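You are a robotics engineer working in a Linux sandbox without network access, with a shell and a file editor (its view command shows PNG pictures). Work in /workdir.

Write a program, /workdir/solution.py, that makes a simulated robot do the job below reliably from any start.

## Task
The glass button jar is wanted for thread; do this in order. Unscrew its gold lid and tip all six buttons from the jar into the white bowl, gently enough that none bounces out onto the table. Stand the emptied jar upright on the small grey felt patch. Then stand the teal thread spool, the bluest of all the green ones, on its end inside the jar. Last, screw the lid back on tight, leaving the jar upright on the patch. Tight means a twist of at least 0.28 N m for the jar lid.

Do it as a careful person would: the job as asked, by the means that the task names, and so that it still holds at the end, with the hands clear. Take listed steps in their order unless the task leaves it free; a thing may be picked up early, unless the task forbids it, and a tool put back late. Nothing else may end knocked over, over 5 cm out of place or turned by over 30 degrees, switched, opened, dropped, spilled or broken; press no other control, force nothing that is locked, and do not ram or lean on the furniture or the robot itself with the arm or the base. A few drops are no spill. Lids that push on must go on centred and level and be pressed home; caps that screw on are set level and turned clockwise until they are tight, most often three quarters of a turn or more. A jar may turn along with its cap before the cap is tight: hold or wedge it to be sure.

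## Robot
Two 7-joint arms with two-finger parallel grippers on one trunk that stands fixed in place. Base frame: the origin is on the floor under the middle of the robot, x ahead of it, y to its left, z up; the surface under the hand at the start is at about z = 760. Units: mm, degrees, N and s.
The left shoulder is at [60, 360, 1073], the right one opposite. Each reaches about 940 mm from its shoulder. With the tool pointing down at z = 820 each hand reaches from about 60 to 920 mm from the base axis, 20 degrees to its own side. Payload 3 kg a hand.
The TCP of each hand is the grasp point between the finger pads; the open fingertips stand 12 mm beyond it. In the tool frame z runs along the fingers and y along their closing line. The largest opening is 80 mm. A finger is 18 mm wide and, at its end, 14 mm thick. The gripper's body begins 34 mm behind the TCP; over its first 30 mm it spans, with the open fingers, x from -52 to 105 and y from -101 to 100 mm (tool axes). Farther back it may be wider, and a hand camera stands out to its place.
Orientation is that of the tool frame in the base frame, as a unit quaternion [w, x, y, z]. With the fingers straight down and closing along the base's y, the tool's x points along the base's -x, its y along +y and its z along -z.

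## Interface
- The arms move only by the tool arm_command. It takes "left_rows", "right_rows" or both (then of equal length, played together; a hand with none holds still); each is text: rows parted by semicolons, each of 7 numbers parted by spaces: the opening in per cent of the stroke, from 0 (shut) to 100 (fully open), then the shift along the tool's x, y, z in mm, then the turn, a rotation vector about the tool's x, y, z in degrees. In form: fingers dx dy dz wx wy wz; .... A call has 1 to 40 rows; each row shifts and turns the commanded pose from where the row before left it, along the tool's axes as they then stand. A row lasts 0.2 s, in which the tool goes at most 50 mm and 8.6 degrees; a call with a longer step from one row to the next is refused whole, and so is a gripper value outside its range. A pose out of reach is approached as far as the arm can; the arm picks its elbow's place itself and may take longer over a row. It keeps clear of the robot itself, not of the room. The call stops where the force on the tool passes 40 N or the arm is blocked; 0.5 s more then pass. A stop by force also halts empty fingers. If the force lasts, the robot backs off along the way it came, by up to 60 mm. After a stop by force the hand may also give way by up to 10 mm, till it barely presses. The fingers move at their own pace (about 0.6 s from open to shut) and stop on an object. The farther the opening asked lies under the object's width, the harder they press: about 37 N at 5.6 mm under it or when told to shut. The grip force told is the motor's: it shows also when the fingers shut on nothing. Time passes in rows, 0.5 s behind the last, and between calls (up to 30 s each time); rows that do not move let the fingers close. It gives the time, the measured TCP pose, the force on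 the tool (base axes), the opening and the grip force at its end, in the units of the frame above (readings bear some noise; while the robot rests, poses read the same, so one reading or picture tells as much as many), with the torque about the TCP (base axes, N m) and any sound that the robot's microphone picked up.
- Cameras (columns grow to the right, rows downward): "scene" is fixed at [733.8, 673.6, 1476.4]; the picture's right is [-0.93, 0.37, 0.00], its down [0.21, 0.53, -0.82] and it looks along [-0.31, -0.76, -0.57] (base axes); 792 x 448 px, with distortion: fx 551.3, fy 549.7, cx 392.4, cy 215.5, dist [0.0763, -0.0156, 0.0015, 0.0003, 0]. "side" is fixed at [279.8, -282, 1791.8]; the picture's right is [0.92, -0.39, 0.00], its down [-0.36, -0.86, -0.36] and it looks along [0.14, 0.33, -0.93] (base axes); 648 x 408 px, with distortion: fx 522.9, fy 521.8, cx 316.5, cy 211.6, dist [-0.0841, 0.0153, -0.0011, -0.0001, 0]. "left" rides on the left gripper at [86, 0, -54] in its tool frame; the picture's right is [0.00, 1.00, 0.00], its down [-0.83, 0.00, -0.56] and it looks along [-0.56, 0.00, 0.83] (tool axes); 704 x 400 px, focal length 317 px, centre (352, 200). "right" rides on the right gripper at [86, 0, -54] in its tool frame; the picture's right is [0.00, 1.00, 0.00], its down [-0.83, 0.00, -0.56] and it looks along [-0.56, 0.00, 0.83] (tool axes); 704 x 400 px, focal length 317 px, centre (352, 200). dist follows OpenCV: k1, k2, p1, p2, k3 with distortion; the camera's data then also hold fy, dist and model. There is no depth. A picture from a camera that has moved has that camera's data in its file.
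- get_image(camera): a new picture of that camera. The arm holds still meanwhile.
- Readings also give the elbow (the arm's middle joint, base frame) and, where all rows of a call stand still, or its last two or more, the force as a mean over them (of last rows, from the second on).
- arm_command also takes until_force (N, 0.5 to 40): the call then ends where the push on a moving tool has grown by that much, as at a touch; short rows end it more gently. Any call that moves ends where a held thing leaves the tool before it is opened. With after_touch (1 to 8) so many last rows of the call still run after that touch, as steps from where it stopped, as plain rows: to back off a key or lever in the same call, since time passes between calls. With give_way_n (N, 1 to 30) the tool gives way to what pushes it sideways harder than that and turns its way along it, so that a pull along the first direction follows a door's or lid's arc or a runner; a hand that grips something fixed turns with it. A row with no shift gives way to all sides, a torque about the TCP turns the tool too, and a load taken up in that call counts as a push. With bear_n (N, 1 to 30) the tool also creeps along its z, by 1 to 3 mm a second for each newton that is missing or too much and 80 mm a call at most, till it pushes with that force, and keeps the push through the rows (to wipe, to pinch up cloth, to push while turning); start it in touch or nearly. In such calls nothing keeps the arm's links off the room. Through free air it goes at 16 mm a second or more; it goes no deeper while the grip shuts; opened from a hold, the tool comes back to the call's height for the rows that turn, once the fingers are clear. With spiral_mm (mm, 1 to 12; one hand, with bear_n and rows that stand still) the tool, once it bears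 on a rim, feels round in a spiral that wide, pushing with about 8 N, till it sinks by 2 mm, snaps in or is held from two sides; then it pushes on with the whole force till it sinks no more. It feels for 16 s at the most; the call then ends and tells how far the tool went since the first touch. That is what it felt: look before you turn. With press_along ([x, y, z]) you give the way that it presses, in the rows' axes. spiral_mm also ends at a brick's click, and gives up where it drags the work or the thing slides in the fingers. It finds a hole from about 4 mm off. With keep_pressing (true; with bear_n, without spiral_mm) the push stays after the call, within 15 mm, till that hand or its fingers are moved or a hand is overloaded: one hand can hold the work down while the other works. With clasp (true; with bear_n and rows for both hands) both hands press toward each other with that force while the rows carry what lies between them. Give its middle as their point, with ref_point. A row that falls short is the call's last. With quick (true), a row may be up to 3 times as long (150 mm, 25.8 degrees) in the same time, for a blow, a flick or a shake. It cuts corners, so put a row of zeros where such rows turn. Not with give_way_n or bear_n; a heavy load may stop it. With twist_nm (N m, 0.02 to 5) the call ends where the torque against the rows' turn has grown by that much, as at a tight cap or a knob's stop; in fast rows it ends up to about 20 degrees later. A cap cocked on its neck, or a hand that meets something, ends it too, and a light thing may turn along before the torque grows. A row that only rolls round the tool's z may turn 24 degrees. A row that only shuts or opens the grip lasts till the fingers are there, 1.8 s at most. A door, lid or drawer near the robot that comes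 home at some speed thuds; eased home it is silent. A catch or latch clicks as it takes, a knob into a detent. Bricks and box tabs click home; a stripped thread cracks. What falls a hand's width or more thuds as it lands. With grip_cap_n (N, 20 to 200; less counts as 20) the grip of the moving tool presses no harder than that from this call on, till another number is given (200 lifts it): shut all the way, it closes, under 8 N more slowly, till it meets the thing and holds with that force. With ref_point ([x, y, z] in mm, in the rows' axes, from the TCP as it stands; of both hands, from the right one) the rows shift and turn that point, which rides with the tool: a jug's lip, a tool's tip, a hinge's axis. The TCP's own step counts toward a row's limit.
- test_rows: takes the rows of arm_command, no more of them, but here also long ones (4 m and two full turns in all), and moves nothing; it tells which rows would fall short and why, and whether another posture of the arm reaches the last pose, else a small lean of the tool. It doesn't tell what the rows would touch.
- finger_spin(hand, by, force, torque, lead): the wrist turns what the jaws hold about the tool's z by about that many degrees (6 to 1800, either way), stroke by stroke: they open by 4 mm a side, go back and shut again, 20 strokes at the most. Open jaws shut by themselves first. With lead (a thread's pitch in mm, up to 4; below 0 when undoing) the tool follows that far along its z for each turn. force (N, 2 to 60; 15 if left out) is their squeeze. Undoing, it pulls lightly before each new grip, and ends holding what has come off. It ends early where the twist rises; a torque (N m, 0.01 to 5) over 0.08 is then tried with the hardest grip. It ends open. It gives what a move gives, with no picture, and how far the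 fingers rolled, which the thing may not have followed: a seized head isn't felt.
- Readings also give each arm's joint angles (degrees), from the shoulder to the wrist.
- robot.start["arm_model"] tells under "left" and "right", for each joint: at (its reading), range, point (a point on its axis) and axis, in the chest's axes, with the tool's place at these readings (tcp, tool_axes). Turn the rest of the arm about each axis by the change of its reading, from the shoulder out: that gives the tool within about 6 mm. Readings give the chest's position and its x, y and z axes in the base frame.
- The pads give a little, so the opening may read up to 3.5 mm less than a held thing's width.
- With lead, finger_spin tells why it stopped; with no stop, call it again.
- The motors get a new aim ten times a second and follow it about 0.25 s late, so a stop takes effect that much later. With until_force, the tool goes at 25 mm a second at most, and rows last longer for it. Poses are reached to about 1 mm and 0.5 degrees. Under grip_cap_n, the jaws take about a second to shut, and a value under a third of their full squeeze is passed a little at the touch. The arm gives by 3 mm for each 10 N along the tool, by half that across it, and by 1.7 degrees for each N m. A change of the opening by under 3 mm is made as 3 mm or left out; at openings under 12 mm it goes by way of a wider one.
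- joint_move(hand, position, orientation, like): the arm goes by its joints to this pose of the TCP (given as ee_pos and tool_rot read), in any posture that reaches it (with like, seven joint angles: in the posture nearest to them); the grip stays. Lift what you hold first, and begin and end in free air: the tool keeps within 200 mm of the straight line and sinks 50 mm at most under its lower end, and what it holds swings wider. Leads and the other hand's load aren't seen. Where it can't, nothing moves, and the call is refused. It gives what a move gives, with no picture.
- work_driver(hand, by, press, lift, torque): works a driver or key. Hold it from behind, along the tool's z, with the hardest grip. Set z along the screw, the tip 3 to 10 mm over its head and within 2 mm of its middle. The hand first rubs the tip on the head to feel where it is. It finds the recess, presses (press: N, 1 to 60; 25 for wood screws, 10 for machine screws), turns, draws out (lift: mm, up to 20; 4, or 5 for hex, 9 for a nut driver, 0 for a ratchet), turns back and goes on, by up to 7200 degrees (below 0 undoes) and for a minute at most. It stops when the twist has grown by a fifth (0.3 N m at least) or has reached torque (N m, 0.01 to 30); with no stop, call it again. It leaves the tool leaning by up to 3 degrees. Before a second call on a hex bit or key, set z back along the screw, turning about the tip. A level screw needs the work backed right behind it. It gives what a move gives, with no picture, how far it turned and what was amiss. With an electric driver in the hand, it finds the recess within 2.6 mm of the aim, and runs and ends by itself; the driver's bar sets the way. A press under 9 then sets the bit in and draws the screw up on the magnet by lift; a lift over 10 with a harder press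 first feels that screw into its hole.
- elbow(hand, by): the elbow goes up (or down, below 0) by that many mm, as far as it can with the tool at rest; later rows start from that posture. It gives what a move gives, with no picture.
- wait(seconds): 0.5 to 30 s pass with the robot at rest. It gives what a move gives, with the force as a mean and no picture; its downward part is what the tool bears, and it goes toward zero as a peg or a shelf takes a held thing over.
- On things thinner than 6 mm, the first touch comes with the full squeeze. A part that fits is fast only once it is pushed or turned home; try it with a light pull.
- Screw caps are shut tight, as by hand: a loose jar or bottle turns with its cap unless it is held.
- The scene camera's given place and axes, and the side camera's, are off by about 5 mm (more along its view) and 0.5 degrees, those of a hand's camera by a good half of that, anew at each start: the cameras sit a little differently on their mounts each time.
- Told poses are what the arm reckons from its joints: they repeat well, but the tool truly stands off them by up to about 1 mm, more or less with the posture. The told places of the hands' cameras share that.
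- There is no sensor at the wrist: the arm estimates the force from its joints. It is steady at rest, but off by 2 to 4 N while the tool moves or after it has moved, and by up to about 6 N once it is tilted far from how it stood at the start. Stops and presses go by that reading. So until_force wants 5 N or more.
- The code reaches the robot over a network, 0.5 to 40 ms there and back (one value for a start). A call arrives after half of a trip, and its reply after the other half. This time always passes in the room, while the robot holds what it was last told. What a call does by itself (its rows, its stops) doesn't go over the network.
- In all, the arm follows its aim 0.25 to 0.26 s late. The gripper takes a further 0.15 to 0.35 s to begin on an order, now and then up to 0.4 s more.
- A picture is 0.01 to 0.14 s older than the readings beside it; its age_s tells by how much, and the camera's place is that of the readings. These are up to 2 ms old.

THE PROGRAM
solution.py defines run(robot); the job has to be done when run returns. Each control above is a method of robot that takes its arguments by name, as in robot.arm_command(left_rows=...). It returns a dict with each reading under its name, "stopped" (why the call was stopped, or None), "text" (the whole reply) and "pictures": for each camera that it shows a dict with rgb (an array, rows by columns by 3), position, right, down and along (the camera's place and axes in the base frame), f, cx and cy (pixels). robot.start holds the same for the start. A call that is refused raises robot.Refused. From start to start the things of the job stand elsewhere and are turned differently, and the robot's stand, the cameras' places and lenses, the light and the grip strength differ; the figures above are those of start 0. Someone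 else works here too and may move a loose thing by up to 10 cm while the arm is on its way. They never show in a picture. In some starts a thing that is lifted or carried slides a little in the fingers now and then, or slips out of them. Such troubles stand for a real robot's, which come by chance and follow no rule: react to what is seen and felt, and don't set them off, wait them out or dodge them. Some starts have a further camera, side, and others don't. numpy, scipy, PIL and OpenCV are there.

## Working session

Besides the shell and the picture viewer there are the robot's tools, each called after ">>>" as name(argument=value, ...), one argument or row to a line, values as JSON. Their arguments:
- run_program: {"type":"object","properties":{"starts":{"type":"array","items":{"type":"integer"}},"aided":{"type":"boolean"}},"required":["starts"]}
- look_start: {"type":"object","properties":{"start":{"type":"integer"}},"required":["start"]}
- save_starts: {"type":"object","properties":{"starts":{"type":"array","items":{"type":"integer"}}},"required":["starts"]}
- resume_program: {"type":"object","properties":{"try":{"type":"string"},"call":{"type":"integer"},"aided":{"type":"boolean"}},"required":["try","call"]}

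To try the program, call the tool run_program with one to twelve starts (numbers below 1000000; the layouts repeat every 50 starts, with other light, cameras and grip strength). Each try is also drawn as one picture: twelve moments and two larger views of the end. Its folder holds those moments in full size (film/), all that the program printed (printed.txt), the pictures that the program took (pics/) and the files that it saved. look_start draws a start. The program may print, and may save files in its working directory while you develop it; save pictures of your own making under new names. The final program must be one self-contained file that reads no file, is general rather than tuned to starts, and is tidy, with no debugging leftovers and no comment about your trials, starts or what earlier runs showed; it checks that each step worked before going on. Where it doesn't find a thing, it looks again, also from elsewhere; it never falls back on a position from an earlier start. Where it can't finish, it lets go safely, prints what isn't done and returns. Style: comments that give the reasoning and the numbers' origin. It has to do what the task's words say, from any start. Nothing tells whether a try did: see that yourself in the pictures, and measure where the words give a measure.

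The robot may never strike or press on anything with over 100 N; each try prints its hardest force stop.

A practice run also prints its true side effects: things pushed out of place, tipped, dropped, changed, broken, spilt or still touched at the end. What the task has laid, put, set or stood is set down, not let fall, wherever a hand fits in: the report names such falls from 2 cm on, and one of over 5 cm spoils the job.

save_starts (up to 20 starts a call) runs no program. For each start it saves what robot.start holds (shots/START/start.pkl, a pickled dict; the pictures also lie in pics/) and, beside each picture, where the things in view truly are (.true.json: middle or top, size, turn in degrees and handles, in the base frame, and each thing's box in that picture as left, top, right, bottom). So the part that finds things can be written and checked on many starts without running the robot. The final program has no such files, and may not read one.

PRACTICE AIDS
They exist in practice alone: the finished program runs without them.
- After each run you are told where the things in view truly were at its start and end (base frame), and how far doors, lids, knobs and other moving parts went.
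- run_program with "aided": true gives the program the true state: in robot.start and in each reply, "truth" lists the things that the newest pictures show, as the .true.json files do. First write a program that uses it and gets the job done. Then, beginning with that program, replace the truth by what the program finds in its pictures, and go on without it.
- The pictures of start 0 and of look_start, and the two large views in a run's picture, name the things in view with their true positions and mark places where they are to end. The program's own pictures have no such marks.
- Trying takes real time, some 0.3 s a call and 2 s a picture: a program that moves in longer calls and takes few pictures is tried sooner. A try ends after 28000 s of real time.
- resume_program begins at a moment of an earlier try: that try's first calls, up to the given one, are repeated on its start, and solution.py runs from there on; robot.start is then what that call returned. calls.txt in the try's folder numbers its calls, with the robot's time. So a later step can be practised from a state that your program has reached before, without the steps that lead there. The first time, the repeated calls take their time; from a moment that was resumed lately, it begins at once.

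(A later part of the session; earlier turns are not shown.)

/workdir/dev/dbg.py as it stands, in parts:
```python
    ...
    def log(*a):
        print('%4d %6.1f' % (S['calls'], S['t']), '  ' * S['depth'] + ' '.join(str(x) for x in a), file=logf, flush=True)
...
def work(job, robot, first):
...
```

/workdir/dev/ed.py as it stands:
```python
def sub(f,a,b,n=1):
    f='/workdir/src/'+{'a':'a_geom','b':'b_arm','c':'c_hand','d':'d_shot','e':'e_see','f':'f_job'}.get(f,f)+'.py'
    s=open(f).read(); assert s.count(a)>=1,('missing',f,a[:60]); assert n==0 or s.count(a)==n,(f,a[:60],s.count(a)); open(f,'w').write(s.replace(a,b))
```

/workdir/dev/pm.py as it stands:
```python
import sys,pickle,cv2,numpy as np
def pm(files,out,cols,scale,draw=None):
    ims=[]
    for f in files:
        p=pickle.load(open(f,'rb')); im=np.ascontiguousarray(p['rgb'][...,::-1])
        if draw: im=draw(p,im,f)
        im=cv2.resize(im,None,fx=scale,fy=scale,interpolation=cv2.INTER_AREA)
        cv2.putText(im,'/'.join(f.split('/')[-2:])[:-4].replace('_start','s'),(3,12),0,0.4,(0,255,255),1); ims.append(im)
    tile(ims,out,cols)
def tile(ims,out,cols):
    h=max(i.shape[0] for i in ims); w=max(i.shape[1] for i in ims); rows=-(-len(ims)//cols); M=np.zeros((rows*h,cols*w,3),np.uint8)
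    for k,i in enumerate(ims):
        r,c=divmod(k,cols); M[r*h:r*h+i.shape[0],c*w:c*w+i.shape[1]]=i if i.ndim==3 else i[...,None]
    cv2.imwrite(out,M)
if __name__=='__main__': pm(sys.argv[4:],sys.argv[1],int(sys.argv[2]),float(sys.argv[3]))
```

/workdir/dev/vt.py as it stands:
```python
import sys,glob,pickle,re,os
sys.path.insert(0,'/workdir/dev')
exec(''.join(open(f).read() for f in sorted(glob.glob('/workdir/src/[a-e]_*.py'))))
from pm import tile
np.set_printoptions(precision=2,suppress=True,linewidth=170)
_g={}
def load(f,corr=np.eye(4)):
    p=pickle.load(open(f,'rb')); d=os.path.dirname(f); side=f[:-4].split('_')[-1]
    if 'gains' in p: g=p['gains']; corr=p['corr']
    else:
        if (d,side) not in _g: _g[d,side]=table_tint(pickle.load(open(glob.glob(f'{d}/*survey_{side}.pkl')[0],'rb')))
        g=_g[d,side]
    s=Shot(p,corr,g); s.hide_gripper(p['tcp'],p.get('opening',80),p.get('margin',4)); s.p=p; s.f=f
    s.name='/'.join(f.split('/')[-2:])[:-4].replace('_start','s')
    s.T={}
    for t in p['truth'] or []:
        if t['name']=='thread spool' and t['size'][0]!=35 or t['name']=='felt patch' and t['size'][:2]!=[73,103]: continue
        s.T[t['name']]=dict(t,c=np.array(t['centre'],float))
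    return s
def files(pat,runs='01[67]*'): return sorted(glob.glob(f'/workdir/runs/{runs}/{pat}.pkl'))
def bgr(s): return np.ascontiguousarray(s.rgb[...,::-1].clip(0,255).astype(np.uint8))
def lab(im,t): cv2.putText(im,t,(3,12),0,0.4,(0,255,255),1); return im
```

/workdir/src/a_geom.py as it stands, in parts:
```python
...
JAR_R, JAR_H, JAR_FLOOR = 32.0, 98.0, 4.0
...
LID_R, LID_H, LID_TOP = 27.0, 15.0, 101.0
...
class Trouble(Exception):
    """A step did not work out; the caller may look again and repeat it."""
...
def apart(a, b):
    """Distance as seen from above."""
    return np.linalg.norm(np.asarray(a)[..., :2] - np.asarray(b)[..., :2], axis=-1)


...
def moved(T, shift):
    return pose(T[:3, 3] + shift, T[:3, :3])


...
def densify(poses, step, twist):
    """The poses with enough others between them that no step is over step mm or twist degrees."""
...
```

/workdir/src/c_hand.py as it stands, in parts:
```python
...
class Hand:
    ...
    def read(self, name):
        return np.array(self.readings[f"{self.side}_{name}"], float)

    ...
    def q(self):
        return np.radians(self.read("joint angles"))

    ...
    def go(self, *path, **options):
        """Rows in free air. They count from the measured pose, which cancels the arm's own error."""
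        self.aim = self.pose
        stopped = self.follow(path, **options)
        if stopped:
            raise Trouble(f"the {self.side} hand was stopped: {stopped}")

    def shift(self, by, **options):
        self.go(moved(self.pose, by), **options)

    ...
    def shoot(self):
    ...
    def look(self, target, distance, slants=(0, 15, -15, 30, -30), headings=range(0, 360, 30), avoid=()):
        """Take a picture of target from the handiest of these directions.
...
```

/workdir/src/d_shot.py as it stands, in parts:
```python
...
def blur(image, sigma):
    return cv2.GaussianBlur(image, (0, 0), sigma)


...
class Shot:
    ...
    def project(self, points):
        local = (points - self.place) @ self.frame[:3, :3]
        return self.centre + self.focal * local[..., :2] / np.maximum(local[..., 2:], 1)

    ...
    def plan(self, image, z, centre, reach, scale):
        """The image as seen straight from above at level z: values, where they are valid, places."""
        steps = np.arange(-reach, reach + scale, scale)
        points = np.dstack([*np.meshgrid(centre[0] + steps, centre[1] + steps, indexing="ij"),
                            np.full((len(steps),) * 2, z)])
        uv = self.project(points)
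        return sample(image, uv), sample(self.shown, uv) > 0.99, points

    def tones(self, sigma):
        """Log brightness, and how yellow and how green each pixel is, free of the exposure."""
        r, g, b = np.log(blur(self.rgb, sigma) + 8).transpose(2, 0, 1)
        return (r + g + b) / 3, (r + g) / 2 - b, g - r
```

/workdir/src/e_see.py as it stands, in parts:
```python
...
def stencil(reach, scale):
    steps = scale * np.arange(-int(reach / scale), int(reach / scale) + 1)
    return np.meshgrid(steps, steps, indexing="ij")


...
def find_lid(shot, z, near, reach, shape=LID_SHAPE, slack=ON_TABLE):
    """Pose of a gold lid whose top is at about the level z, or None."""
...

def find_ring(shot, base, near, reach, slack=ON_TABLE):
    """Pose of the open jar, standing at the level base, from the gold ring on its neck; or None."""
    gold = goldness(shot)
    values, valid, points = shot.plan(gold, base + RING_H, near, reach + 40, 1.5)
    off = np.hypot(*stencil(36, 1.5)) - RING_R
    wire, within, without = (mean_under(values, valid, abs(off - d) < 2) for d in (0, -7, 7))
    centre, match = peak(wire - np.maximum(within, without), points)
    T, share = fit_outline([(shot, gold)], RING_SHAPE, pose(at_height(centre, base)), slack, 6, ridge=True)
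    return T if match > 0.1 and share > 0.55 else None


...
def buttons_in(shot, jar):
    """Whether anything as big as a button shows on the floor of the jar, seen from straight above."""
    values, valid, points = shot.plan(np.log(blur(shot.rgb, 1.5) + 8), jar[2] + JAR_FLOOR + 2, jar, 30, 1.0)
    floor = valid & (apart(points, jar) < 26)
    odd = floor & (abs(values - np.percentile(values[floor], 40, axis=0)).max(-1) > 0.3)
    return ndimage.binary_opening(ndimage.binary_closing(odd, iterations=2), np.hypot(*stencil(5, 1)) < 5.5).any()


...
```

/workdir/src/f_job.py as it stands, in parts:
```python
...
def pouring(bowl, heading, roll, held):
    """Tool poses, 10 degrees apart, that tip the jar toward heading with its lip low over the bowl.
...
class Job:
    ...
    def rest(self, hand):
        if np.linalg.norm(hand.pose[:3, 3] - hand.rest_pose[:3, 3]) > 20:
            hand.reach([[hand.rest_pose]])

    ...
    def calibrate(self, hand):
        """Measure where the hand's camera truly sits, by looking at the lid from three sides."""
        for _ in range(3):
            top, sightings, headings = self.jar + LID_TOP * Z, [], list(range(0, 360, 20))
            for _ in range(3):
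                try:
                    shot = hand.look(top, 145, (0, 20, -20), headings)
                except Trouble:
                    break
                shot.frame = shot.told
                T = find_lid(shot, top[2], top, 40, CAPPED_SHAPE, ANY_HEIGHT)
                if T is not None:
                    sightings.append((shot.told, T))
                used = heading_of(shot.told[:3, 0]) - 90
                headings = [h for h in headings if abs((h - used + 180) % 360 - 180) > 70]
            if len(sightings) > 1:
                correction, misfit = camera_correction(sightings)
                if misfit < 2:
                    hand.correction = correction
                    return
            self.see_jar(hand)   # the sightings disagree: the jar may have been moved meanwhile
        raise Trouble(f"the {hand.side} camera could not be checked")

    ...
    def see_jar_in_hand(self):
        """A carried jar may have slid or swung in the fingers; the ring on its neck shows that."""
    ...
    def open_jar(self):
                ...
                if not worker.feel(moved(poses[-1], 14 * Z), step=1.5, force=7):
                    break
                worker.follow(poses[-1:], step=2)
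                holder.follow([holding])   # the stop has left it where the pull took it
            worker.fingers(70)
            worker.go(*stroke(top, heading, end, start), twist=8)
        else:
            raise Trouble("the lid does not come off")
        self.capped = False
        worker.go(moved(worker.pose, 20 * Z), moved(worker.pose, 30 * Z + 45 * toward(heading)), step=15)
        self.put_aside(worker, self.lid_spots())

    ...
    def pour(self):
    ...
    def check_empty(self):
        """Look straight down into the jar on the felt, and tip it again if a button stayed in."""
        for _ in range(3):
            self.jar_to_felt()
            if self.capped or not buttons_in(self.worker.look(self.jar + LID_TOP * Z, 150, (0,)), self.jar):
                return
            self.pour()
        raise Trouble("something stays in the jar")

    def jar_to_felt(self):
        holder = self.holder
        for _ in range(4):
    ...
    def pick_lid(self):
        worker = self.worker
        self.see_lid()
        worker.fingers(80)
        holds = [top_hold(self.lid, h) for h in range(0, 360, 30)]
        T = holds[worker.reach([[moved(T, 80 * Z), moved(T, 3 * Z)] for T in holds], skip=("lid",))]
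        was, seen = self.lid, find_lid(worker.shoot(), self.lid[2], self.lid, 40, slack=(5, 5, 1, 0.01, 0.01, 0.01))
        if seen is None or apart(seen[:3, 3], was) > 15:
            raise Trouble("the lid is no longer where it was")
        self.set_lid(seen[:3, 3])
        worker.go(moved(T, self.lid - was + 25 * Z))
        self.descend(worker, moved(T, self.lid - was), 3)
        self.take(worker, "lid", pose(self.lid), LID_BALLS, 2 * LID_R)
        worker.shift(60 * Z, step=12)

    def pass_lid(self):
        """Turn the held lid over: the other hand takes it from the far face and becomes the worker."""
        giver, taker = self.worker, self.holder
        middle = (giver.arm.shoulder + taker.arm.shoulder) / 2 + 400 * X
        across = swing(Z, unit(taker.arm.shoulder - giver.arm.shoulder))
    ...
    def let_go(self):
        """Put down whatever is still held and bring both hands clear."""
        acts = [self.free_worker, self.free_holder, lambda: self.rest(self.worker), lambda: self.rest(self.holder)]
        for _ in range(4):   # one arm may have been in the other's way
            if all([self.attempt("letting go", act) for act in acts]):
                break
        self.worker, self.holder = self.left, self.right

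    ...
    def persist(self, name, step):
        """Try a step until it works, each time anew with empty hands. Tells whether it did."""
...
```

```bash
cd /workdir; cat > /tmp/e.py <<'EOF'
exec(open('dev/ed.py').read())
sub('e','''def find_ring(shot, base''','''def open_side_up(shot, top):
    """Whether a slanting view looks into the lid. Over its flat top the yellow varies by 0.2 at the
    most, and across the hollow with its deep gold wall by 0.55 or more."""
    values, valid, points = shot.plan(shot.tones(1.0)[1], top[2], top, LID_R, 1.0)
    return np.ptp(np.percentile(values[valid & (apart(points, top) < LID_R - 5)], (5, 95))) > 0.37


def find_ring(shot, base''')
sub('f','''        was, seen = self.lid, find_lid(worker.shoot(), self.lid[2], self.lid, 40, slack=(5, 5, 1, 0.01, 0.01, 0.01))
''','''        was, shot = self.lid, worker.shoot()
        seen = find_lid(shot, was[2], was, 40, slack=(5, 5, 1, 0.01, 0.01, 0.01))
''')
sub('f','''        worker.shift(60 * Z, step=12)

''','''        worker.shift(60 * Z, step=12)
        if open_side_up(shot, seen[:3, 3]):
            self.pass_lid()
            raise Trouble("the lid lay open side up and had to be turned over")

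''')
sub('f','''        self.capped = False
        worker.go(moved(worker.pose, 20''','''        self.capped, self.lid = False, top
        worker.go(moved(worker.pose, 20''')
EOF
python3 /tmp/e.py; cat > dev/x_flip.py <<'EOF'

def EXTRA(job, robot):
    job.divide = 0.55
    job.rest(job.holder)
    job.pick_lid()
    job.pass_lid()
    job.let_go()
    work(job, robot, 'close_jar')
EOF
./mk d runs/040_start56/state_221_close_jar.st close_jar dev/x_flip.py
```

```text
2257 solution.py
```

>>> resume_program(
  try="040_start56",
  call=221,
  aided=true,
)

```text
start 56: the program ran to its end; ended at 549 s after 171 calls; force stops 0; side effects: none; picture: runs/042_start56/film.png
truly, at the start (base frame, mm): button jar middle [335.0, 39.0, 809.0], turned 37.0 degrees; damping bowl middle [583.0, -92.0, 786.0], turned 72.0 degrees; button middle [337.0, 25.0, 766.0], turned 117.0 degrees; button middle [333.0, 53.0, 769.0], turned 157.0 degrees; button middle [348.0, 34.0, 769.0], turned -123.0 degrees; felt patch middle [452.0, 230.0, 761.0], turned -32.0 degrees; thread spool middle [758.0, 189.0, 778.0], turned 31.0 degrees; snap press lever middle [762.0, -160.0, 1070.0], turned to -0.0 degrees (shut 0.0, open 32.0); press ram middle [822.0, -160.0, 922.0], slid to -0.0 (shut 0.0, open 39.0); sticky tape roll middle [692.0, -233.0, 805.0], turned -8.0 degrees; moss green thread spool middle [568.0, 328.0, 775.0], turned 34.0 degrees; forest green thread spool middle [601.0, 244.0, 775.0], turned 33.0 degrees; forest green thread spool middle [596.0, 345.0, 775.0], turned 33.0 degrees; jar lid middle [335.0, 39.0, 854.0], turned 37.0 degrees; tape dispenser middle [670.0, -230.0, 787.0], turned -8.0 degrees; forest green thread spool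 middle [628.0, 258.0, 775.0], turned 33.0 degrees
truly, at the end (base frame, mm): button jar middle [451.0, 233.0, 812.0], turned 61.0 degrees; damping bowl middle [583.0, -92.0, 786.0], turned 72.0 degrees; button middle [592.0, -86.0, 772.0], turned 21.0 degrees; button middle [586.0, -65.0, 773.0], turned 168.0 degrees; button middle [580.0, -109.0, 769.0], turned -118.0 degrees; button middle [569.0, -89.0, 769.0], turned -180.0 degrees; button middle [601.0, -93.0, 769.0], turned -141.0 degrees; button middle [604.0, -86.0, 776.0], turned -103.0 degrees; felt patch middle [452.0, 231.0, 761.0], turned -32.0 degrees; thread spool middle [453.0, 233.0, 795.0], turned 173.0 degrees; jar lid middle [451.0, 233.0, 857.0], turned 17.0 degrees
truly, parts that move: snap press lever turns from 0 (shut) to 32 (open) degrees: -0 at the start, -0 to -0 on the way, -0 at the end; press ram slides from 0 (shut) to 39 (open) mm: -0 at the start, -0 to -0 on the way, -0 at the end
While screwing the lid on: the lid lay open side up and had to be turned over
The lid is tightened to about 0.53 N m.
Done.
```

```bash
cd /workdir; cat > dev/x_short.py <<'EOF'

def EXTRA(job, robot):
    job.divide = 0.55
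    keep = J0.tip
    for limit in (124, 128, 131, 134, 138):
        def tip(self, way, doubt):
            holder = self.holder
            self.see_jar_in_hand()
            poses = pouring(self.bowl, *way, holder.held)
            fine = densify(poses[12:], 100, 1.0)[:limit - 119]
            holder.go(*poses[1:12], step=15, twist=5)
            holder.go(*fine, step=5, twist=1.5)
            holder.go(*poses[11::-1], step=20, twist=7)
            self.see_jar_in_hand()
            return True
        J0.tip = tip
        job.pour()
        job.jar_to_felt()
        s = job.worker.look(job.jar + LID_TOP * Z, 150, (0,))
        b = buttons_in(s, job.jar)
        n = sum(t['name'] == 'button' and apart(np.array(t['centre']), job.jar) < 35 for t in DBG['last']['truth'])
        print(limit, b, n)
        if not b: break
    J0.tip = keep
    job.check_empty()
    job.let_go()
EOF
./mk d runs/040_start56/state_113_pour.st pour dev/x_short.py
```

```text
2275 solution.py
```

>>> resume_program(
  try="040_start56",
  call=113,
  aided=true,
)

```text
start 56: the program ran to its end; ended at 223 s after 41 calls; force stops 0; side effects: none; picture: runs/043_start56/film.png
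truly, at the start (base frame, mm): button jar middle [335.0, 39.0, 809.0], turned 37.0 degrees; damping bowl middle [583.0, -92.0, 786.0], turned 72.0 degrees; button middle [337.0, 25.0, 766.0], turned 117.0 degrees; button middle [333.0, 53.0, 769.0], turned 157.0 degrees; button middle [348.0, 34.0, 769.0], turned -123.0 degrees; felt patch middle [452.0, 230.0, 761.0], turned -32.0 degrees; thread spool middle [758.0, 189.0, 778.0], turned 31.0 degrees; snap press lever middle [762.0, -160.0, 1070.0], turned to -0.0 degrees (shut 0.0, open 32.0); press ram middle [822.0, -160.0, 922.0], slid to -0.0 (shut 0.0, open 39.0); sticky tape roll middle [692.0, -233.0, 805.0], turned -8.0 degrees; moss green thread spool middle [568.0, 328.0, 775.0], turned 34.0 degrees; forest green thread spool middle [601.0, 244.0, 775.0], turned 33.0 degrees; forest green thread spool middle [596.0, 345.0, 775.0], turned 33.0 degrees; jar lid middle [335.0, 39.0, 854.0], turned 37.0 degrees; tape dispenser middle [670.0, -230.0, 787.0], turned -8.0 degrees; forest green thread spool middle [628.0, 258.0, 775.0], turned 33.0 degrees
truly, at the end (base frame, mm): button jar middle [450.0, 236.0, 812.0], turned 62.0 degrees; damping bowl middle [583.0, -92.0, 786.0], turned 72.0 degrees; button middle [600.0, -78.0, 776.0], turned -41.0 degrees; button middle [602.0, -101.0, 774.0], turned 104.0 degrees; button middle [597.0, -81.0, 772.0], turned 62.0 degrees; button middle [597.0, -104.0, 769.0], turned -142.0 degrees; button middle [579.0, -98.0, 771.0], turned -20.0 degrees; felt patch middle [452.0, 230.0, 761.0], turned -32.0 degrees; thread spool middle [758.0, 189.0, 778.0], turned 31.0 degrees
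truly, parts that move: snap press lever turns from 0 (shut) to 32 (open) degrees: -0 at the start, -0 to -0 on the way, -0 at the end; press ram slides from 0 (shut) to 39 (open) mm: -0 at the start, -0 to -0 on the way, -0 at the end
124 False 0
```

```bash
cd /workdir; sed -i 's/(124, 128, 131, 134, 138)/(108, 112, 115, 118, 120, 122)/; s/poses\[12:\], 100, 1.0)\[:limit - 119\]/poses[10:], 100, 1.0)[:limit - 99]/; s/poses\[1:12\]/poses[1:10]/; s/poses\[11::-1\]/poses[10::-1]/' dev/x_short.py; ./mk d runs/040_start56/state_113_pour.st pour dev/x_short.py
```

```text
2275 solution.py
```

>>> resume_program(
  try="040_start56",
  call=113,
  aided=true,
)

```text
start 56: the program ran to its end; ended at 243 s after 56 calls; force stops 0; side effects: none; picture: runs/044_start56/film.png
truly, at the start (base frame, mm): button jar middle [335.0, 39.0, 809.0], turned 37.0 degrees; damping bowl middle [583.0, -92.0, 786.0], turned 72.0 degrees; button middle [337.0, 25.0, 766.0], turned 117.0 degrees; button middle [333.0, 53.0, 769.0], turned 157.0 degrees; button middle [348.0, 34.0, 769.0], turned -123.0 degrees; felt patch middle [452.0, 230.0, 761.0], turned -32.0 degrees; thread spool middle [758.0, 189.0, 778.0], turned 31.0 degrees; snap press lever middle [762.0, -160.0, 1070.0], turned to -0.0 degrees (shut 0.0, open 32.0); press ram middle [822.0, -160.0, 922.0], slid to -0.0 (shut 0.0, open 39.0); sticky tape roll middle [692.0, -233.0, 805.0], turned -8.0 degrees; moss green thread spool middle [568.0, 328.0, 775.0], turned 34.0 degrees; forest green thread spool middle [601.0, 244.0, 775.0], turned 33.0 degrees; forest green thread spool middle [596.0, 345.0, 775.0], turned 33.0 degrees; jar lid middle [335.0, 39.0, 854.0], turned 37.0 degrees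; tape dispenser middle [670.0, -230.0, 787.0], turned -8.0 degrees; forest green thread spool middle [628.0, 258.0, 775.0], turned 33.0 degrees
truly, at the end (base frame, mm): button jar middle [450.0, 232.0, 812.0], turned 63.0 degrees; damping bowl middle [583.0, -92.0, 786.0], turned 72.0 degrees; button middle [465.0, 250.0, 778.0], turned 138.0 degrees; button middle [439.0, 243.0, 772.0], turned 76.0 degrees; button middle [461.0, 228.0, 772.0], turned -171.0 degrees; button middle [459.0, 226.0, 769.0], turned -93.0 degrees; button middle [600.0, -90.0, 769.0], turned -52.0 degrees; button middle [448.0, 245.0, 769.0], turned 110.0 degrees; felt patch middle [452.0, 229.0, 761.0], turned -32.0 degrees; thread spool middle [758.0, 189.0, 778.0], turned 31.0 degrees; forest green thread spool middle [601.0, 244.0, 775.0], turned 33.0 degrees; taped bottle green thread spool middle [609.0, 166.0, 777.0], turned 34.0 degrees; moss green thread spool middle [568.0, 328.0, 775.0], turned 34.0 degrees; jar lid middle [439.0, 27.0, 767.0], turned 76.0 degrees; forest green thread spool middle [628.0, 258.0, 775.0], turned 33.0 degrees; taped bottle green thread spool middle [636.0, 186.0, 777.0], turned 34.0 degrees
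truly, parts that move: snap press lever turns from 0 (shut) to 32 (open) degrees: -0 at the start, -0 to -0 on the way, -0 at the end; press ram slides from 0 (shut) to 39 (open) mm: -0 at the start, -0 to -0 on the way, -0 at the end; lint roller drum turns from 0 (shut) to 360 (open) degrees: 0 at the start, 0 to 0 on the way, 0 at the end; iron heat dial turns from 0 (shut) to 270 (open) degrees: 0 at the start, 0 to 0 on the way, 0 at the end
108 True 5
Traceback (most recent call last):
  File "solution.py", line 2227, in run
    if EXTRA: return EXTRA(job, proxy)
                     ~~~~~^^^^^^^^^^^^
  File "solution.py", line 2266, in EXTRA
    job.pour()
    ~~~~~~~~^^
  File "solution.py", line 2184, in g
    try: r = f(*a, **k)
             ~^^^^^^^^^
  File "solution.py", line 1616, in pour
    holder.go(*carry, step=18, twist=5)
    ~~~~~~~~~^^^^^^^^^^^^^^^^^^^^^^^^^^
  File "solution.py", line 491, in go
    raise Trouble(f"the {self.side} hand was stopped: {stopped}")
<run_path>.Trouble: the right hand was stopped: stopped in row 4 (right hand): the held thing left the tool; the commanded pose is now the measured one
```

```bash
cd /workdir; python3 - <<'EOF'
s=open('dev/x_short.py').read()
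s=s.replace("job.pour()","job.persist('p', job.pour)").replace("job.jar_to_felt()","job.persist('f', job.jar_to_felt)").replace("(108, 112, 115, 118, 120, 122)","(108, 111, 113, 115, 117, 119, 121)").replace("job.check_empty()","job.persist('c', job.check_empty)")
open('dev/x_short.py','w').write(s)
EOF
./mk d runs/040_start56/state_113_pour.st pour dev/x_short.py; tail -5 runs/044_start56/poses.txt | cut -c1-260
```

```text
2275 solution.py
163 arm_c L [301.0,499.4,1150.3] o79.0 F[-0.9,1.8,2.5] M[-0.51,-0.07,0.37] q[-15,-34,-10,137,-7,102,-2] R [444.9,231.3,817.2] o79.8 F[-1.6,2.8,1.2] M[-0.33,0.27,-0.27] q[68,47,-2,105,-126,63,-21]
164 arm_c L [301.1,499.4,1150.3] o79.0 F[-0.7,1.8,2.4] M[-0.52,-0.04,0.35] q[-15,-34,-10,137,-7,102,-2] R [444.0,232.7,815.8] o79.8 F[-0.6,0.9,2.6] M[-0.27,0.41,-0.06] q[68,47,-2,105,-126,63,-22]
165 arm_c L [301.1,499.4,1150.3] o79.0 F[-0.9,1.6,2.5] M[-0.51,-0.06,0.35] q[-15,-34,-10,137,-7,102,-2] R [444.3,232.4,815.7] o62.7 F[-0.4,3.3,2.7] M[-0.3,0.34,-0.26] q[68,47,-2,105,-126,63,-21]
166 arm_c L [301.0,499.4,1150.3] o79.0 F[-0.8,1.7,2.4] M[-0.52,-0.05,0.36] q[-15,-34,-10,137,-7,102,-2] R [444.5,232.1,837.8] o62.7 F[0.1,3.6,-0.5] M[-0.21,0.11,-0.45] q[68,44,-2,107,-126,62,-22]
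169 arm_c L [301.0,499.5,1150.3] o79.0 F[-0.5,2.0,2.5] M[-0.53,-0.04,0.36] q[-15,-34,-10,137,-7,102,-2] R [446.9,210.0,872.2] o24.3 F[-0.1,3.8,2.9] M[-0.29,0.51,-0.56] q[68,38,-2,112,-123,62,-25]
```

>>> resume_program(
  try="040_start56",
  call=113,
  aided=true,
)

```text
start 56: the program ran to its end; ended at 383 s after 140 calls; force stops 0; side effects: none; picture: runs/045_start56/film.png
truly, at the start (base frame, mm): button jar middle [335.0, 39.0, 809.0], turned 37.0 degrees; damping bowl middle [583.0, -92.0, 786.0], turned 72.0 degrees; button middle [337.0, 25.0, 766.0], turned 117.0 degrees; button middle [333.0, 53.0, 769.0], turned 157.0 degrees; button middle [348.0, 34.0, 769.0], turned -123.0 degrees; felt patch middle [452.0, 230.0, 761.0], turned -32.0 degrees; thread spool middle [758.0, 189.0, 778.0], turned 31.0 degrees; snap press lever middle [762.0, -160.0, 1070.0], turned to -0.0 degrees (shut 0.0, open 32.0); press ram middle [822.0, -160.0, 922.0], slid to -0.0 (shut 0.0, open 39.0); sticky tape roll middle [692.0, -233.0, 805.0], turned -8.0 degrees; moss green thread spool middle [568.0, 328.0, 775.0], turned 34.0 degrees; forest green thread spool middle [601.0, 244.0, 775.0], turned 33.0 degrees; forest green thread spool middle [596.0, 345.0, 775.0], turned 33.0 degrees; jar lid middle [335.0, 39.0, 854.0], turned 37.0 degrees; tape dispenser middle [670.0, -230.0, 787.0], turned -8.0 degrees; forest green thread spool middle [628.0, 258.0, 775.0], turned 33.0 degrees
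truly, at the end (base frame, mm): button jar middle [448.0, 229.0, 812.0], turned 61.0 degrees; damping bowl middle [583.0, -92.0, 786.0], turned 72.0 degrees; button middle [449.0, 253.0, 778.0], turned -2.0 degrees; button middle [599.0, -81.0, 774.0], turned 113.0 degrees; button middle [578.0, -74.0, 771.0], turned -57.0 degrees; button middle [598.0, -87.0, 771.0], turned 88.0 degrees; button middle [565.0, -87.0, 769.0], turned 53.0 degrees; button middle [582.0, -95.0, 771.0], turned 160.0 degrees; felt patch middle [452.0, 227.0, 761.0], turned -32.0 degrees; thread spool middle [758.0, 189.0, 778.0], turned 31.0 degrees
truly, parts that move: snap press lever turns from 0 (shut) to 32 (open) degrees: -0 at the start, -0 to -0 on the way, -0 at the end; press ram slides from 0 (shut) to 39 (open) mm: -0 at the start, -0 to -0 on the way, -0 at the end; iron heat dial turns from 0 (shut) to 270 (open) degrees: 0 at the start, 0 to 0 on the way, 0 at the end; handwheel turns from 0 (shut) to 360 (open) degrees: -0 at the start, -0 to -0 on the way, -0 at the end; lint roller drum turns from 0 (shut) to 360 (open) degrees: 0 at the start, 0 to 0 on the way, 0 at the end
108 True 4
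111 True 3
113 False 1
```

```bash
cd /workdir; R=runs/045_start56; ls $R/*_x_*.pkl $R/*check_empty*.pkl; cat > /tmp/t.py <<'EOF'
exec(open('/workdir/dev/vt.py').read())
fs=sorted(glob.glob('runs/045*/*_x_left.pkl'))+sorted(glob.glob('runs/045*/*check_empty_left.pkl'))+sorted(glob.glob('runs/040*/*check_empty_left.pkl'))[:4]
ims=[]
for f in fs:
    s=load(f); c=s.T['button jar']['c']; u,v=s.project(c).astype(int)
    ims.append(lab(cv2.resize(bgr(s)[v-75:v+75,u-75:u+75],None,fx=2,fy=2,interpolation=cv2.INTER_CUBIC),s.name))
cv2.imwrite('/tmp/a.png',tile(ims,4))
EOF
python3 /tmp/t.py
```

```text
runs/045_start56/146_x_left.pkl
runs/045_start56/195_x_left.pkl
runs/045_start56/245_x_left.pkl
runs/045_start56/251_check_empty_left.pklTraceback (most recent call last):
  File "/tmp/t.py", line 7, in <module>
    cv2.imwrite('/tmp/a.png',tile(ims,4))
                             ~~~~^^^^^^^
TypeError: tile() missing 1 required positional argument: 'cols'
```

View /tmp/a.png

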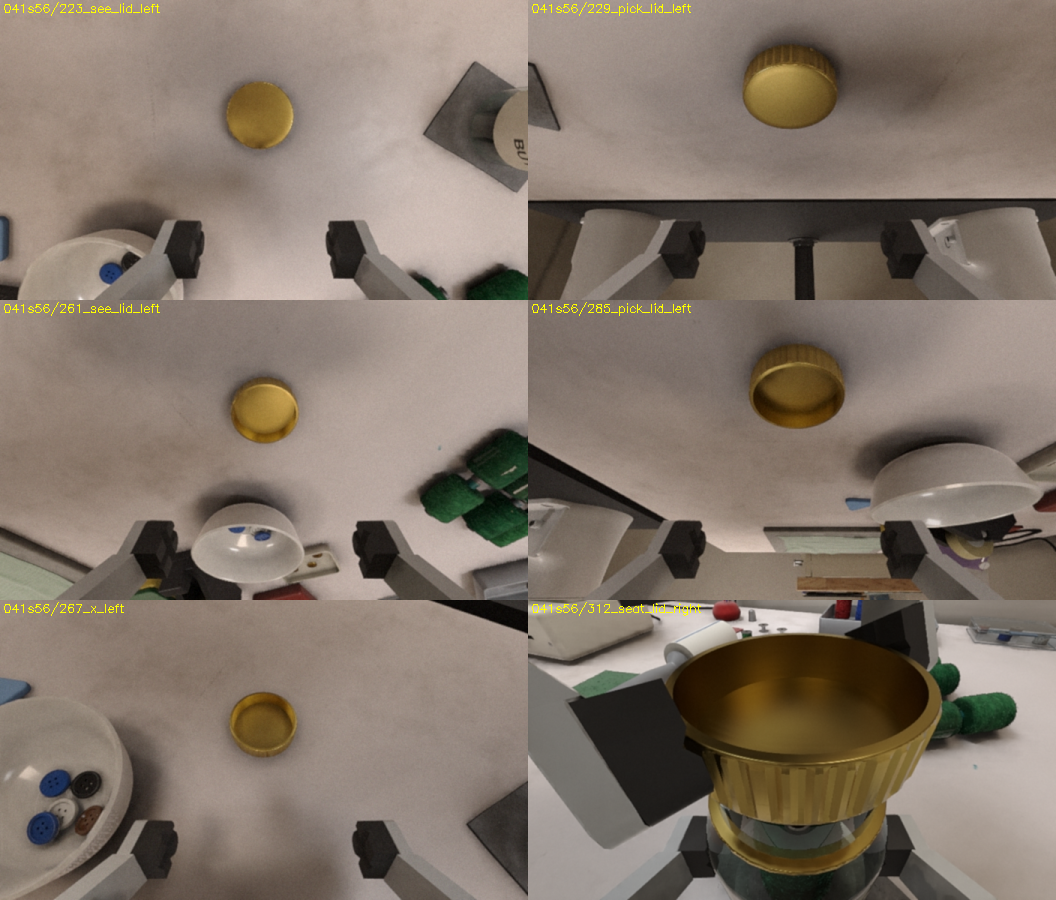

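```bash
cd /workdir; grep -n "def tile" -A6 dev/pm.py; sed -i "s|cv2.imwrite('/tmp/a.png',tile(ims,4))|tile(ims,'/tmp/a.png',4)|" /tmp/t.py; python3 /tmp/t.py
```

```text
10:def tile(ims,out,cols):
11-    h=max(i.shape[0] for i in ims); w=max(i.shape[1] for i in ims); rows=-(-len(ims)//cols); M=np.zeros((rows*h,cols*w,3),np.uint8)
12-    for k,i in enumerate(ims):
13-        r,c=divmod(k,cols); M[r*h:r*h+i.shape[0],c*w:c*w+i.shape[1]]=i if i.ndim==3 else i[...,None]
14-    cv2.imwrite(out,M)
15-if __name__=='__main__': pm(sys.argv[4:],sys.argv[1],int(sys.argv[2]),float(sys.argv[3]))
```

View /tmp/a.png

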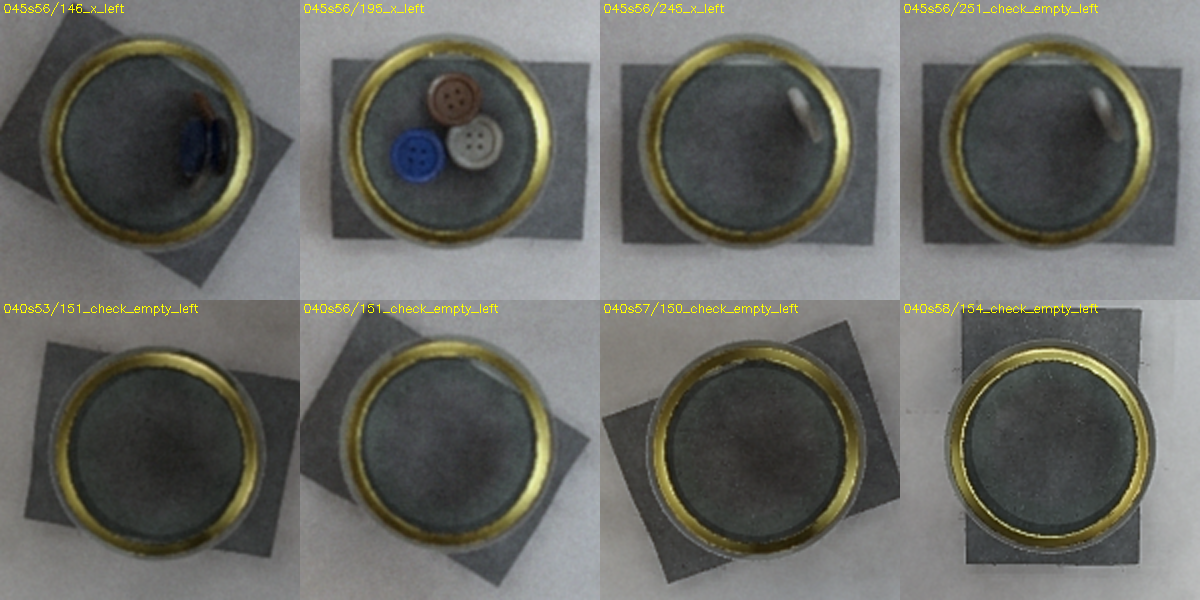

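```bash
cd /workdir; cat > /tmp/t.py <<'EOF'
exec(open('/workdir/dev/vt.py').read())
fs=sorted(glob.glob('runs/04[45]*/*_x_left.pkl'))+sorted(glob.glob('runs/045*/*check_empty_left.pkl'))+sorted(glob.glob('runs/03[79]*/*check_empty_left.pkl')+glob.glob('runs/040*/*check_empty_left.pkl'))
for f in fs:
    s=load(f); c=s.T['button jar']['c']; jar=find_ring(s,763,c,30)[:3,3]
    values, valid, points = s.plan(np.log(blur(s.rgb, 1.2) + 8), jar[2] + JAR_FLOOR + 2, jar, 30, 1.0)
    out=[]
    for R in (26,28):
        floor=(apart(points,jar)<R).astype(np.float32)
        around=blur(values*floor[...,None],5)/np.maximum(blur(floor,5),1e-3)[...,None]
        d=np.sort(abs(values-around).max(-1)[floor>0])[::-1]
        out.append('%.2f'%d[25])
    print(s.name[:12],*out,end=' | ')
EOF
python3 /tmp/t.py
```

```text
044s56/146_x 0.54 0.51 | 045s56/146_x 0.39 0.42 | 045s56/195_x 0.46 0.46 | 045s56/245_x 0.31 0.35 | 045s56/251_c 0.29 0.35 | 037s1/154_ch 0.14 0.14 | 037s13/155_c 0.09 0.09 | 037s16/159_c 0.11 0.11 | 037s24/165_c 0.12 0.12 | 037s32/155_c 0.09 0.09 | 037s34/153_c 0.10 0.10 | 037s38/152_c 0.09 0.09 | 037s39/173_c 0.11 0.11 | 039s10/156_c 0.12 0.13 | 039s15/155_c 0.09 0.10 | 039s2/153_ch 0.08 0.08 | 039s20/153_c 0.15 0.15 | 039s25/236_c 0.17 0.15 | 039s3/308_ch 0.10 0.10 | 039s30/151_c 0.09 0.11 | 039s35/158_c 0.07 0.07 | 039s4/152_ch 0.18 0.18 | 039s5/154_ch 0.10 0.10 | 040s53/151_c 0.10 0.09 | 040s56/151_c 0.11 0.11 | 040s57/150_c 0.09 0.09 | 040s58/154_c 0.09 0.10 | 040s59/156_c 0.09 0.09 | 040s61/157_c 0.09 0.09 | 040s62/157_c 0.08 0.08 | 040s64/159_c 0.07 0.08 | 040s67/155_c 0.09 0.10 | 040s68/178_c 0.10 0.09 | 040s69/157_c 0.08 0.09 | 040s75/153_c 0.16 0.14 | 
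```

```bash
cd /workdir; cat > /tmp/e.py <<'EOF'
exec(open('dev/ed.py').read())
sub('e','''    """Whether anything as big as a button shows on the floor of the jar, seen from straight above."""
    values, valid, points = shot.plan(np.log(blur(shot.rgb, 1.5) + 8), jar[2] + JAR_FLOOR + 2, jar, 30, 1.0)
    floor = valid & (apart(points, jar) < 26)
    odd = floor & (abs(values - np.percentile(values[floor], 40, axis=0)).max(-1) > 0.3)
    return ndimage.binary_opening(ndimage.binary_closing(odd, iterations=2), np.hypot(*stencil(5, 1)) < 5.5).any()
''','''    """Whether anything shows on the floor of the jar, seen from straight above.

    Even a button on its edge has 25 square mm that stand out from their surroundings by 0.3 in log
    brightness; the felt under the bare glass stays below 0.2.
    """
    values, _, points = shot.plan(np.log(blur(shot.rgb, 1.2) + 8), jar[2] + JAR_FLOOR + 2, jar, 30, 1.0)
    floor = (apart(points, jar) < 27).astype(np.float32)
    around = blur(values * floor[..., None], 5) / np.maximum(blur(floor, 5), 1e-3)[..., None]
    return (floor * abs(values - around).max(-1) > 0.25).sum() > 25
''')
sub('f','''        for _ in range(3):
            self.jar_to_felt()
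            if self.capped or not buttons_in(self.worker.look(self.jar + LID_TOP * Z, 150, (0,)), self.jar):
                return
            self.pour()
        raise Trouble("something stays in the jar")
''','''        self.jar_to_felt()
        for _ in range(2):
            if not buttons_in(self.worker.look(self.jar + LID_TOP * Z, 150, (0,)), self.jar):
                return
            self.pour()
            self.jar_to_felt()
        print("The jar was tipped three times; what may still show in it is taken for a glint on the glass.")
''')
EOF
python3 /tmp/e.py; cat > /tmp/t.py <<'EOF'
# which things were moved by someone else, and when
import glob,pickle,numpy as np
for d in sorted(glob.glob('/workdir/runs/03[3-9]*')+glob.glob('/workdir/runs/040*')):
    last={}; out=[]
    for f in sorted(glob.glob(d+'/[0-9]*.pkl'),key=lambda f:int(f.split('/')[-1].split('_')[0])):
        for t in pickle.load(open(f,'rb'))['truth'] or []:
            n=t['name']
            if n=='felt patch' and t['size'][:2]!=[73,103] or n not in('felt patch','damping bowl','button jar','thread spool','jar lid') or n=='thread spool' and t['size'][0]!=35: continue
            c=np.array(t['centre']); k=f.split('/')[-1][:-4]
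            if n in last and np.linalg.norm(c[:2]-last[n][0][:2])>8:
                if n in('felt patch','damping bowl') or any(w in k for w in('see_','calib','hold_jar','pick_','survey')) and any(w in last[n][1] for w in('see_jar_l','see_lid','see_spool_l','calib','survey','see_felt')) and abs(c[2]-last[n][0][2])<2 and int(k[:3])-int(last[n][1][:3])<14:
                    out.append('%s %s->%s %s'%(n.split()[-1],last[n][1],k,(c-last[n][0])[:2]))
            last[n]=(c,k)
    if out: print(d.split('/')[-1],*out,sep='  ')
EOF
python3 /tmp/t.py
```

```text
(no output)
```

```bash
cd /workdir; cat > /tmp/t.py <<'EOF'
import glob,pickle,numpy as np
for d in sorted(glob.glob('/workdir/runs/02*')+glob.glob('/workdir/runs/03*')+glob.glob('/workdir/runs/040*')):
    last={}; out=[]
    for f in sorted(glob.glob(d+'/[0-9]*_*.pkl'),key=lambda f:int(f.split('/')[-1].split('_')[0])):
        p=pickle.load(open(f,'rb'))
        for t in p.get('truth') or []:
            n=t['name']
            if n=='felt patch' and t['size'][:2]!=[73,103] or n not in('felt patch','damping bowl','button jar','thread spool','jar lid') or n=='thread spool' and t['size'][0]!=35: continue
            c=np.array(t['centre']); k=f.split('/')[-1][:-4]
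            if n in last and np.linalg.norm(c[:2]-last[n][0][:2])>7:
                a=last[n][1]
                if n in('felt patch','damping bowl') or not any(w in k+a for w in('in_hand','line_up','seat_lid')) and abs(c[2]-last[n][0][2])<2 and not (n=='thread spool' and ('spool_shift' in a or 'pick_spool' in a)):
                    out.append('%s %s->%s %s'%(n.split()[-1],a[:14],k[:14],(c-last[n][0])[:2].astype(int)))
            last[n]=(c,k)
    if out: print(d.split('/')[-1],*out,sep='  ')
EOF
python3 /tmp/t.py | cut -c1-250
```

```text
025_start5  spool 281_see_spool_->284_spool_shif [ 11 -90]
031_start31  lid 260_pick_lid_l->285_see_jar_le [ 41 369]  lid 299_pick_lid_l->321_see_jar_le [35 -6]  lid 412_pick_lid_l->435_see_jar_le [-3 -7]
031_start38  lid 473_pick_lid_l->496_see_jar_le [7 1]
033_start31  patch 140_see_jar_in->152_see_felt_l [-7  1]  jar 305_close_jar_->318_see_felt_l [ 9 -3]  spool 305_close_jar_->318_see_felt_l [ 9 -3]  lid 305_close_jar_->318_see_felt_l [ 8 -3]
039_start20  lid 253_pick_lid_l->267_see_jar_le [-23   0]
039_start25  jar 131_shift_jar_->144_see_jar_le [51 53]  lid 131_shift_jar_->144_see_jar_le [51 53]
039_start3  jar 129_shift_jar_->142_see_jar_le [ 49 -51]  lid 129_shift_jar_->142_see_jar_le [ 49 -51]  jar 207_shift_jar_->220_see_jar_le [ 41 -43]  lid 207_shift_jar_->220_see_jar_le [ 41 -43]
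040_start59  jar 320_shift_jar_->334_see_felt_l [-8  4]  spool 320_shift_jar_->334_see_felt_l [-8  4]  lid 320_shift_jar_->334_see_felt_l [-8  4]
040_start69  jar 365_shift_jar_->380_see_felt_l [-15  30]  spool 365_shift_jar_->380_see_felt_l [-15  30]  lid 365_shift_jar_->380_see_felt_l [-15  30]
```

```bash
cd /workdir; cat > dev/tight.py <<'EOF'
import glob,pickle,numpy as np,sys,re
for r in sys.argv[1:]:
  for d in sorted(glob.glob(f'/workdir/runs/{r}*')):
    def rel(f):
        T={t['name']:t for t in pickle.load(open(f,'rb'))['truth'] or []}
        if 'jar lid' in T and 'button jar' in T:
            k=[k for k in T['jar lid'] if 'turn' in k or 'yaw' in k][0]
            return T['jar lid'][k]-T['button jar'][k]
    a=sorted(glob.glob(d+'/*seat_lid*.pkl')); b=sorted(glob.glob(d+'/*close_jar*.pkl'))
    if a and b:
        x,y=rel(a[-1]),rel(b[-1]); tw=re.findall(r'about ([\d.]+)',open(d+'/printed.txt').read())
        print(d.split('/')[-1][4:].replace('start','s'),None if x is None or y is None else int((x-y)%360),tw[-1:],end=' | ')
EOF
python3 dev/tight.py 037 039 040 042
```

```text
s1 271 ['0.90'] | s13 271 ['0.57'] | s16 270 ['0.57'] | s24 270 ['0.71'] | s32 268 ['0.51'] | s34 270 ['0.54'] | s38 271 ['0.65'] | s39 269 ['0.79'] | s10 271 ['0.73'] | s15 271 ['0.54'] | s2 270 ['0.62'] | s20 271 ['0.54'] | s25 270 ['0.52'] | s3 270 ['0.59'] | s30 271 ['0.99'] | s35 264 ['0.55'] | s4 269 ['0.54'] | s5 268 ['0.55'] | s53 269 ['0.53'] | s56 270 ['0.64'] | s57 269 ['0.55'] | s58 268 ['0.59'] | s59 269 ['0.81'] | s61 269 ['0.77'] | s62 261 ['0.58'] | s64 268 ['0.51'] | s67 270 ['0.58'] | s68 270 ['0.55'] | s69 266 ['0.59'] | s75 272 ['0.53'] | s56 266 ['0.53'] | 
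```

```bash
cd /workdir; cat > /tmp/t.py <<'EOF'
import re,sys,ast
for r in sys.argv[1:]:
    L=open(f'runs/{r}/log.txt').read().split('\n')
    a=[int(l.split()[0]) for l in L if 'screw_down' in l][-2:]
    out=[]
    for l in open(f'runs/{r}/poses.txt'):
        n=int(l.split()[0])
        if a[0]<n<=a[1]:
            M=[ast.literal_eval(x) for x in re.findall(r'M(\[.*?\])',l)]; o=re.findall(r' o([\d.]+)',l); q=[ast.literal_eval(x) for x in re.findall(r'q(\[.*?\])',l)]
            out.append('%d:%s%.2f/%.2f'%(n,'g' if float(o[0])<56 else ' ',M[0][2],M[1][2]) if float(o[0])<56 else '-')
    print(r,*out)
EOF
python3 /tmp/t.py 040_start62 039_start35 040_start69 040_start75 039_start30
```

```text
040_start62 - 292:g0.26/0.27 293:g0.14/-0.10 - - - 297:g0.12/-0.25 298:g0.09/-0.17 - - - 302:g0.07/0.10 303:g0.21/0.13 - - - 307:g0.14/0.10 308:g-0.07/0.22 309:g0.68/-0.47
039_start35 - 280:g-0.06/0.13 281:g-0.18/-0.10 - - - 285:g0.05/-0.01 286:g0.00/-0.15 - - - 290:g-0.02/-0.06 291:g0.01/-0.06 - - - 295:g0.00/-0.07 296:g-0.17/0.18 297:g0.48/-0.44
040_start69 - 324:g-0.07/-0.15 325:g0.15/-0.08 326:g0.22/-0.25 327:g0.09/-0.22 328:g0.06/-0.20 - - - 332:g-0.05/-0.02 333:g0.23/-0.15 - - - 337:g-0.03/-0.09 338:g-0.02/-0.29 - - - 342:g0.07/-0.20 343:g-0.24/0.04 344:g0.58/-0.68
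040_start75 - 271:g0.07/0.10 272:g0.14/0.19 - - - 276:g0.02/0.28 277:g0.13/0.22 - - - 281:g-0.08/0.26 282:g0.11/0.04 - - - 286:g-0.16/0.18 287:g-0.20/0.41 288:g0.23/-0.17 289:g0.44/-0.28 290:g0.46/-0.29 291:g0.30/-0.33 292:g0.64/-0.38
039_start30 - 280:g-0.41/-0.04 281:g-0.15/0.02 282:g-0.04/0.02 283:g0.10/-0.02 284:g-0.01/0.00 285:g-0.07/-0.02 286:g-0.16/-0.02 287:g-0.16/-0.12 288:g-0.32/-0.03 289:g-0.21/-0.18 290:g-0.20/-0.17 291:g-0.20/-0.16 292:g-0.11/-0.12 293:g-0.13/-0.21 294:g-0.18/-0.15 295:g-0.12/-0.17 296:g-0.17/-0.18 297:g-0.30/-0.13 298:g-0.06/-0.09 - - - 302:g-0.30/0.00 303:g0.00/-0.15 - - - 307:g-0.23/0.03 308:g-0.06/-0.09 - - - 312:g-0.13/0.09 313:g-0.33/-0.04 314:g0.67/-0.93
```

```bash
cd /workdir; cat > dev/x_wait.py <<'EOF'

def EXTRA(job, robot):
    job.divide = 0.55
    keep = J0.grip_lid
    def grip_lid(self, top):
        r = keep(self, top)
        for s in (0.5, 2):
            M = np.array([[x['left_moment'][2], x['right_moment'][2]] for x in (robot.wait(seconds=s) for _ in range(6))])
            print('wait %.1f mean %.2f %.2f sd %.3f %.3f' % (s, *M.mean(0), *M.std(0)), end=' | ')
        print()
        return r
    J0.grip_lid = grip_lid
    keep2 = J0.screw_down
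    def screw_down(self, top):
        r = keep2(self, top)
        for s in (0.5, 0.5, 2, 2, 5):
            x = robot.wait(seconds=s); print(x['left_moment'][2], x['right_moment'][2], end=' | ')
        return r
    J0.screw_down = screw_down
    work(job, robot, 'close_jar')
EOF
ls runs/040_start62/*.st;  ./mk d runs/040_start62/state_*_close_jar.st close_jar dev/x_wait.py
```

```text
runs/040_start62/state_0_survey.st
runs/040_start62/state_117_pour.st
runs/040_start62/state_134_check_empty.st
runs/040_start62/state_157_spool_to_jar.st
runs/040_start62/state_237_close_jar.st
runs/040_start62/state_323_jar_to_felt.st
runs/040_start62/state_65_open_jar.st
2274 solution.py
```

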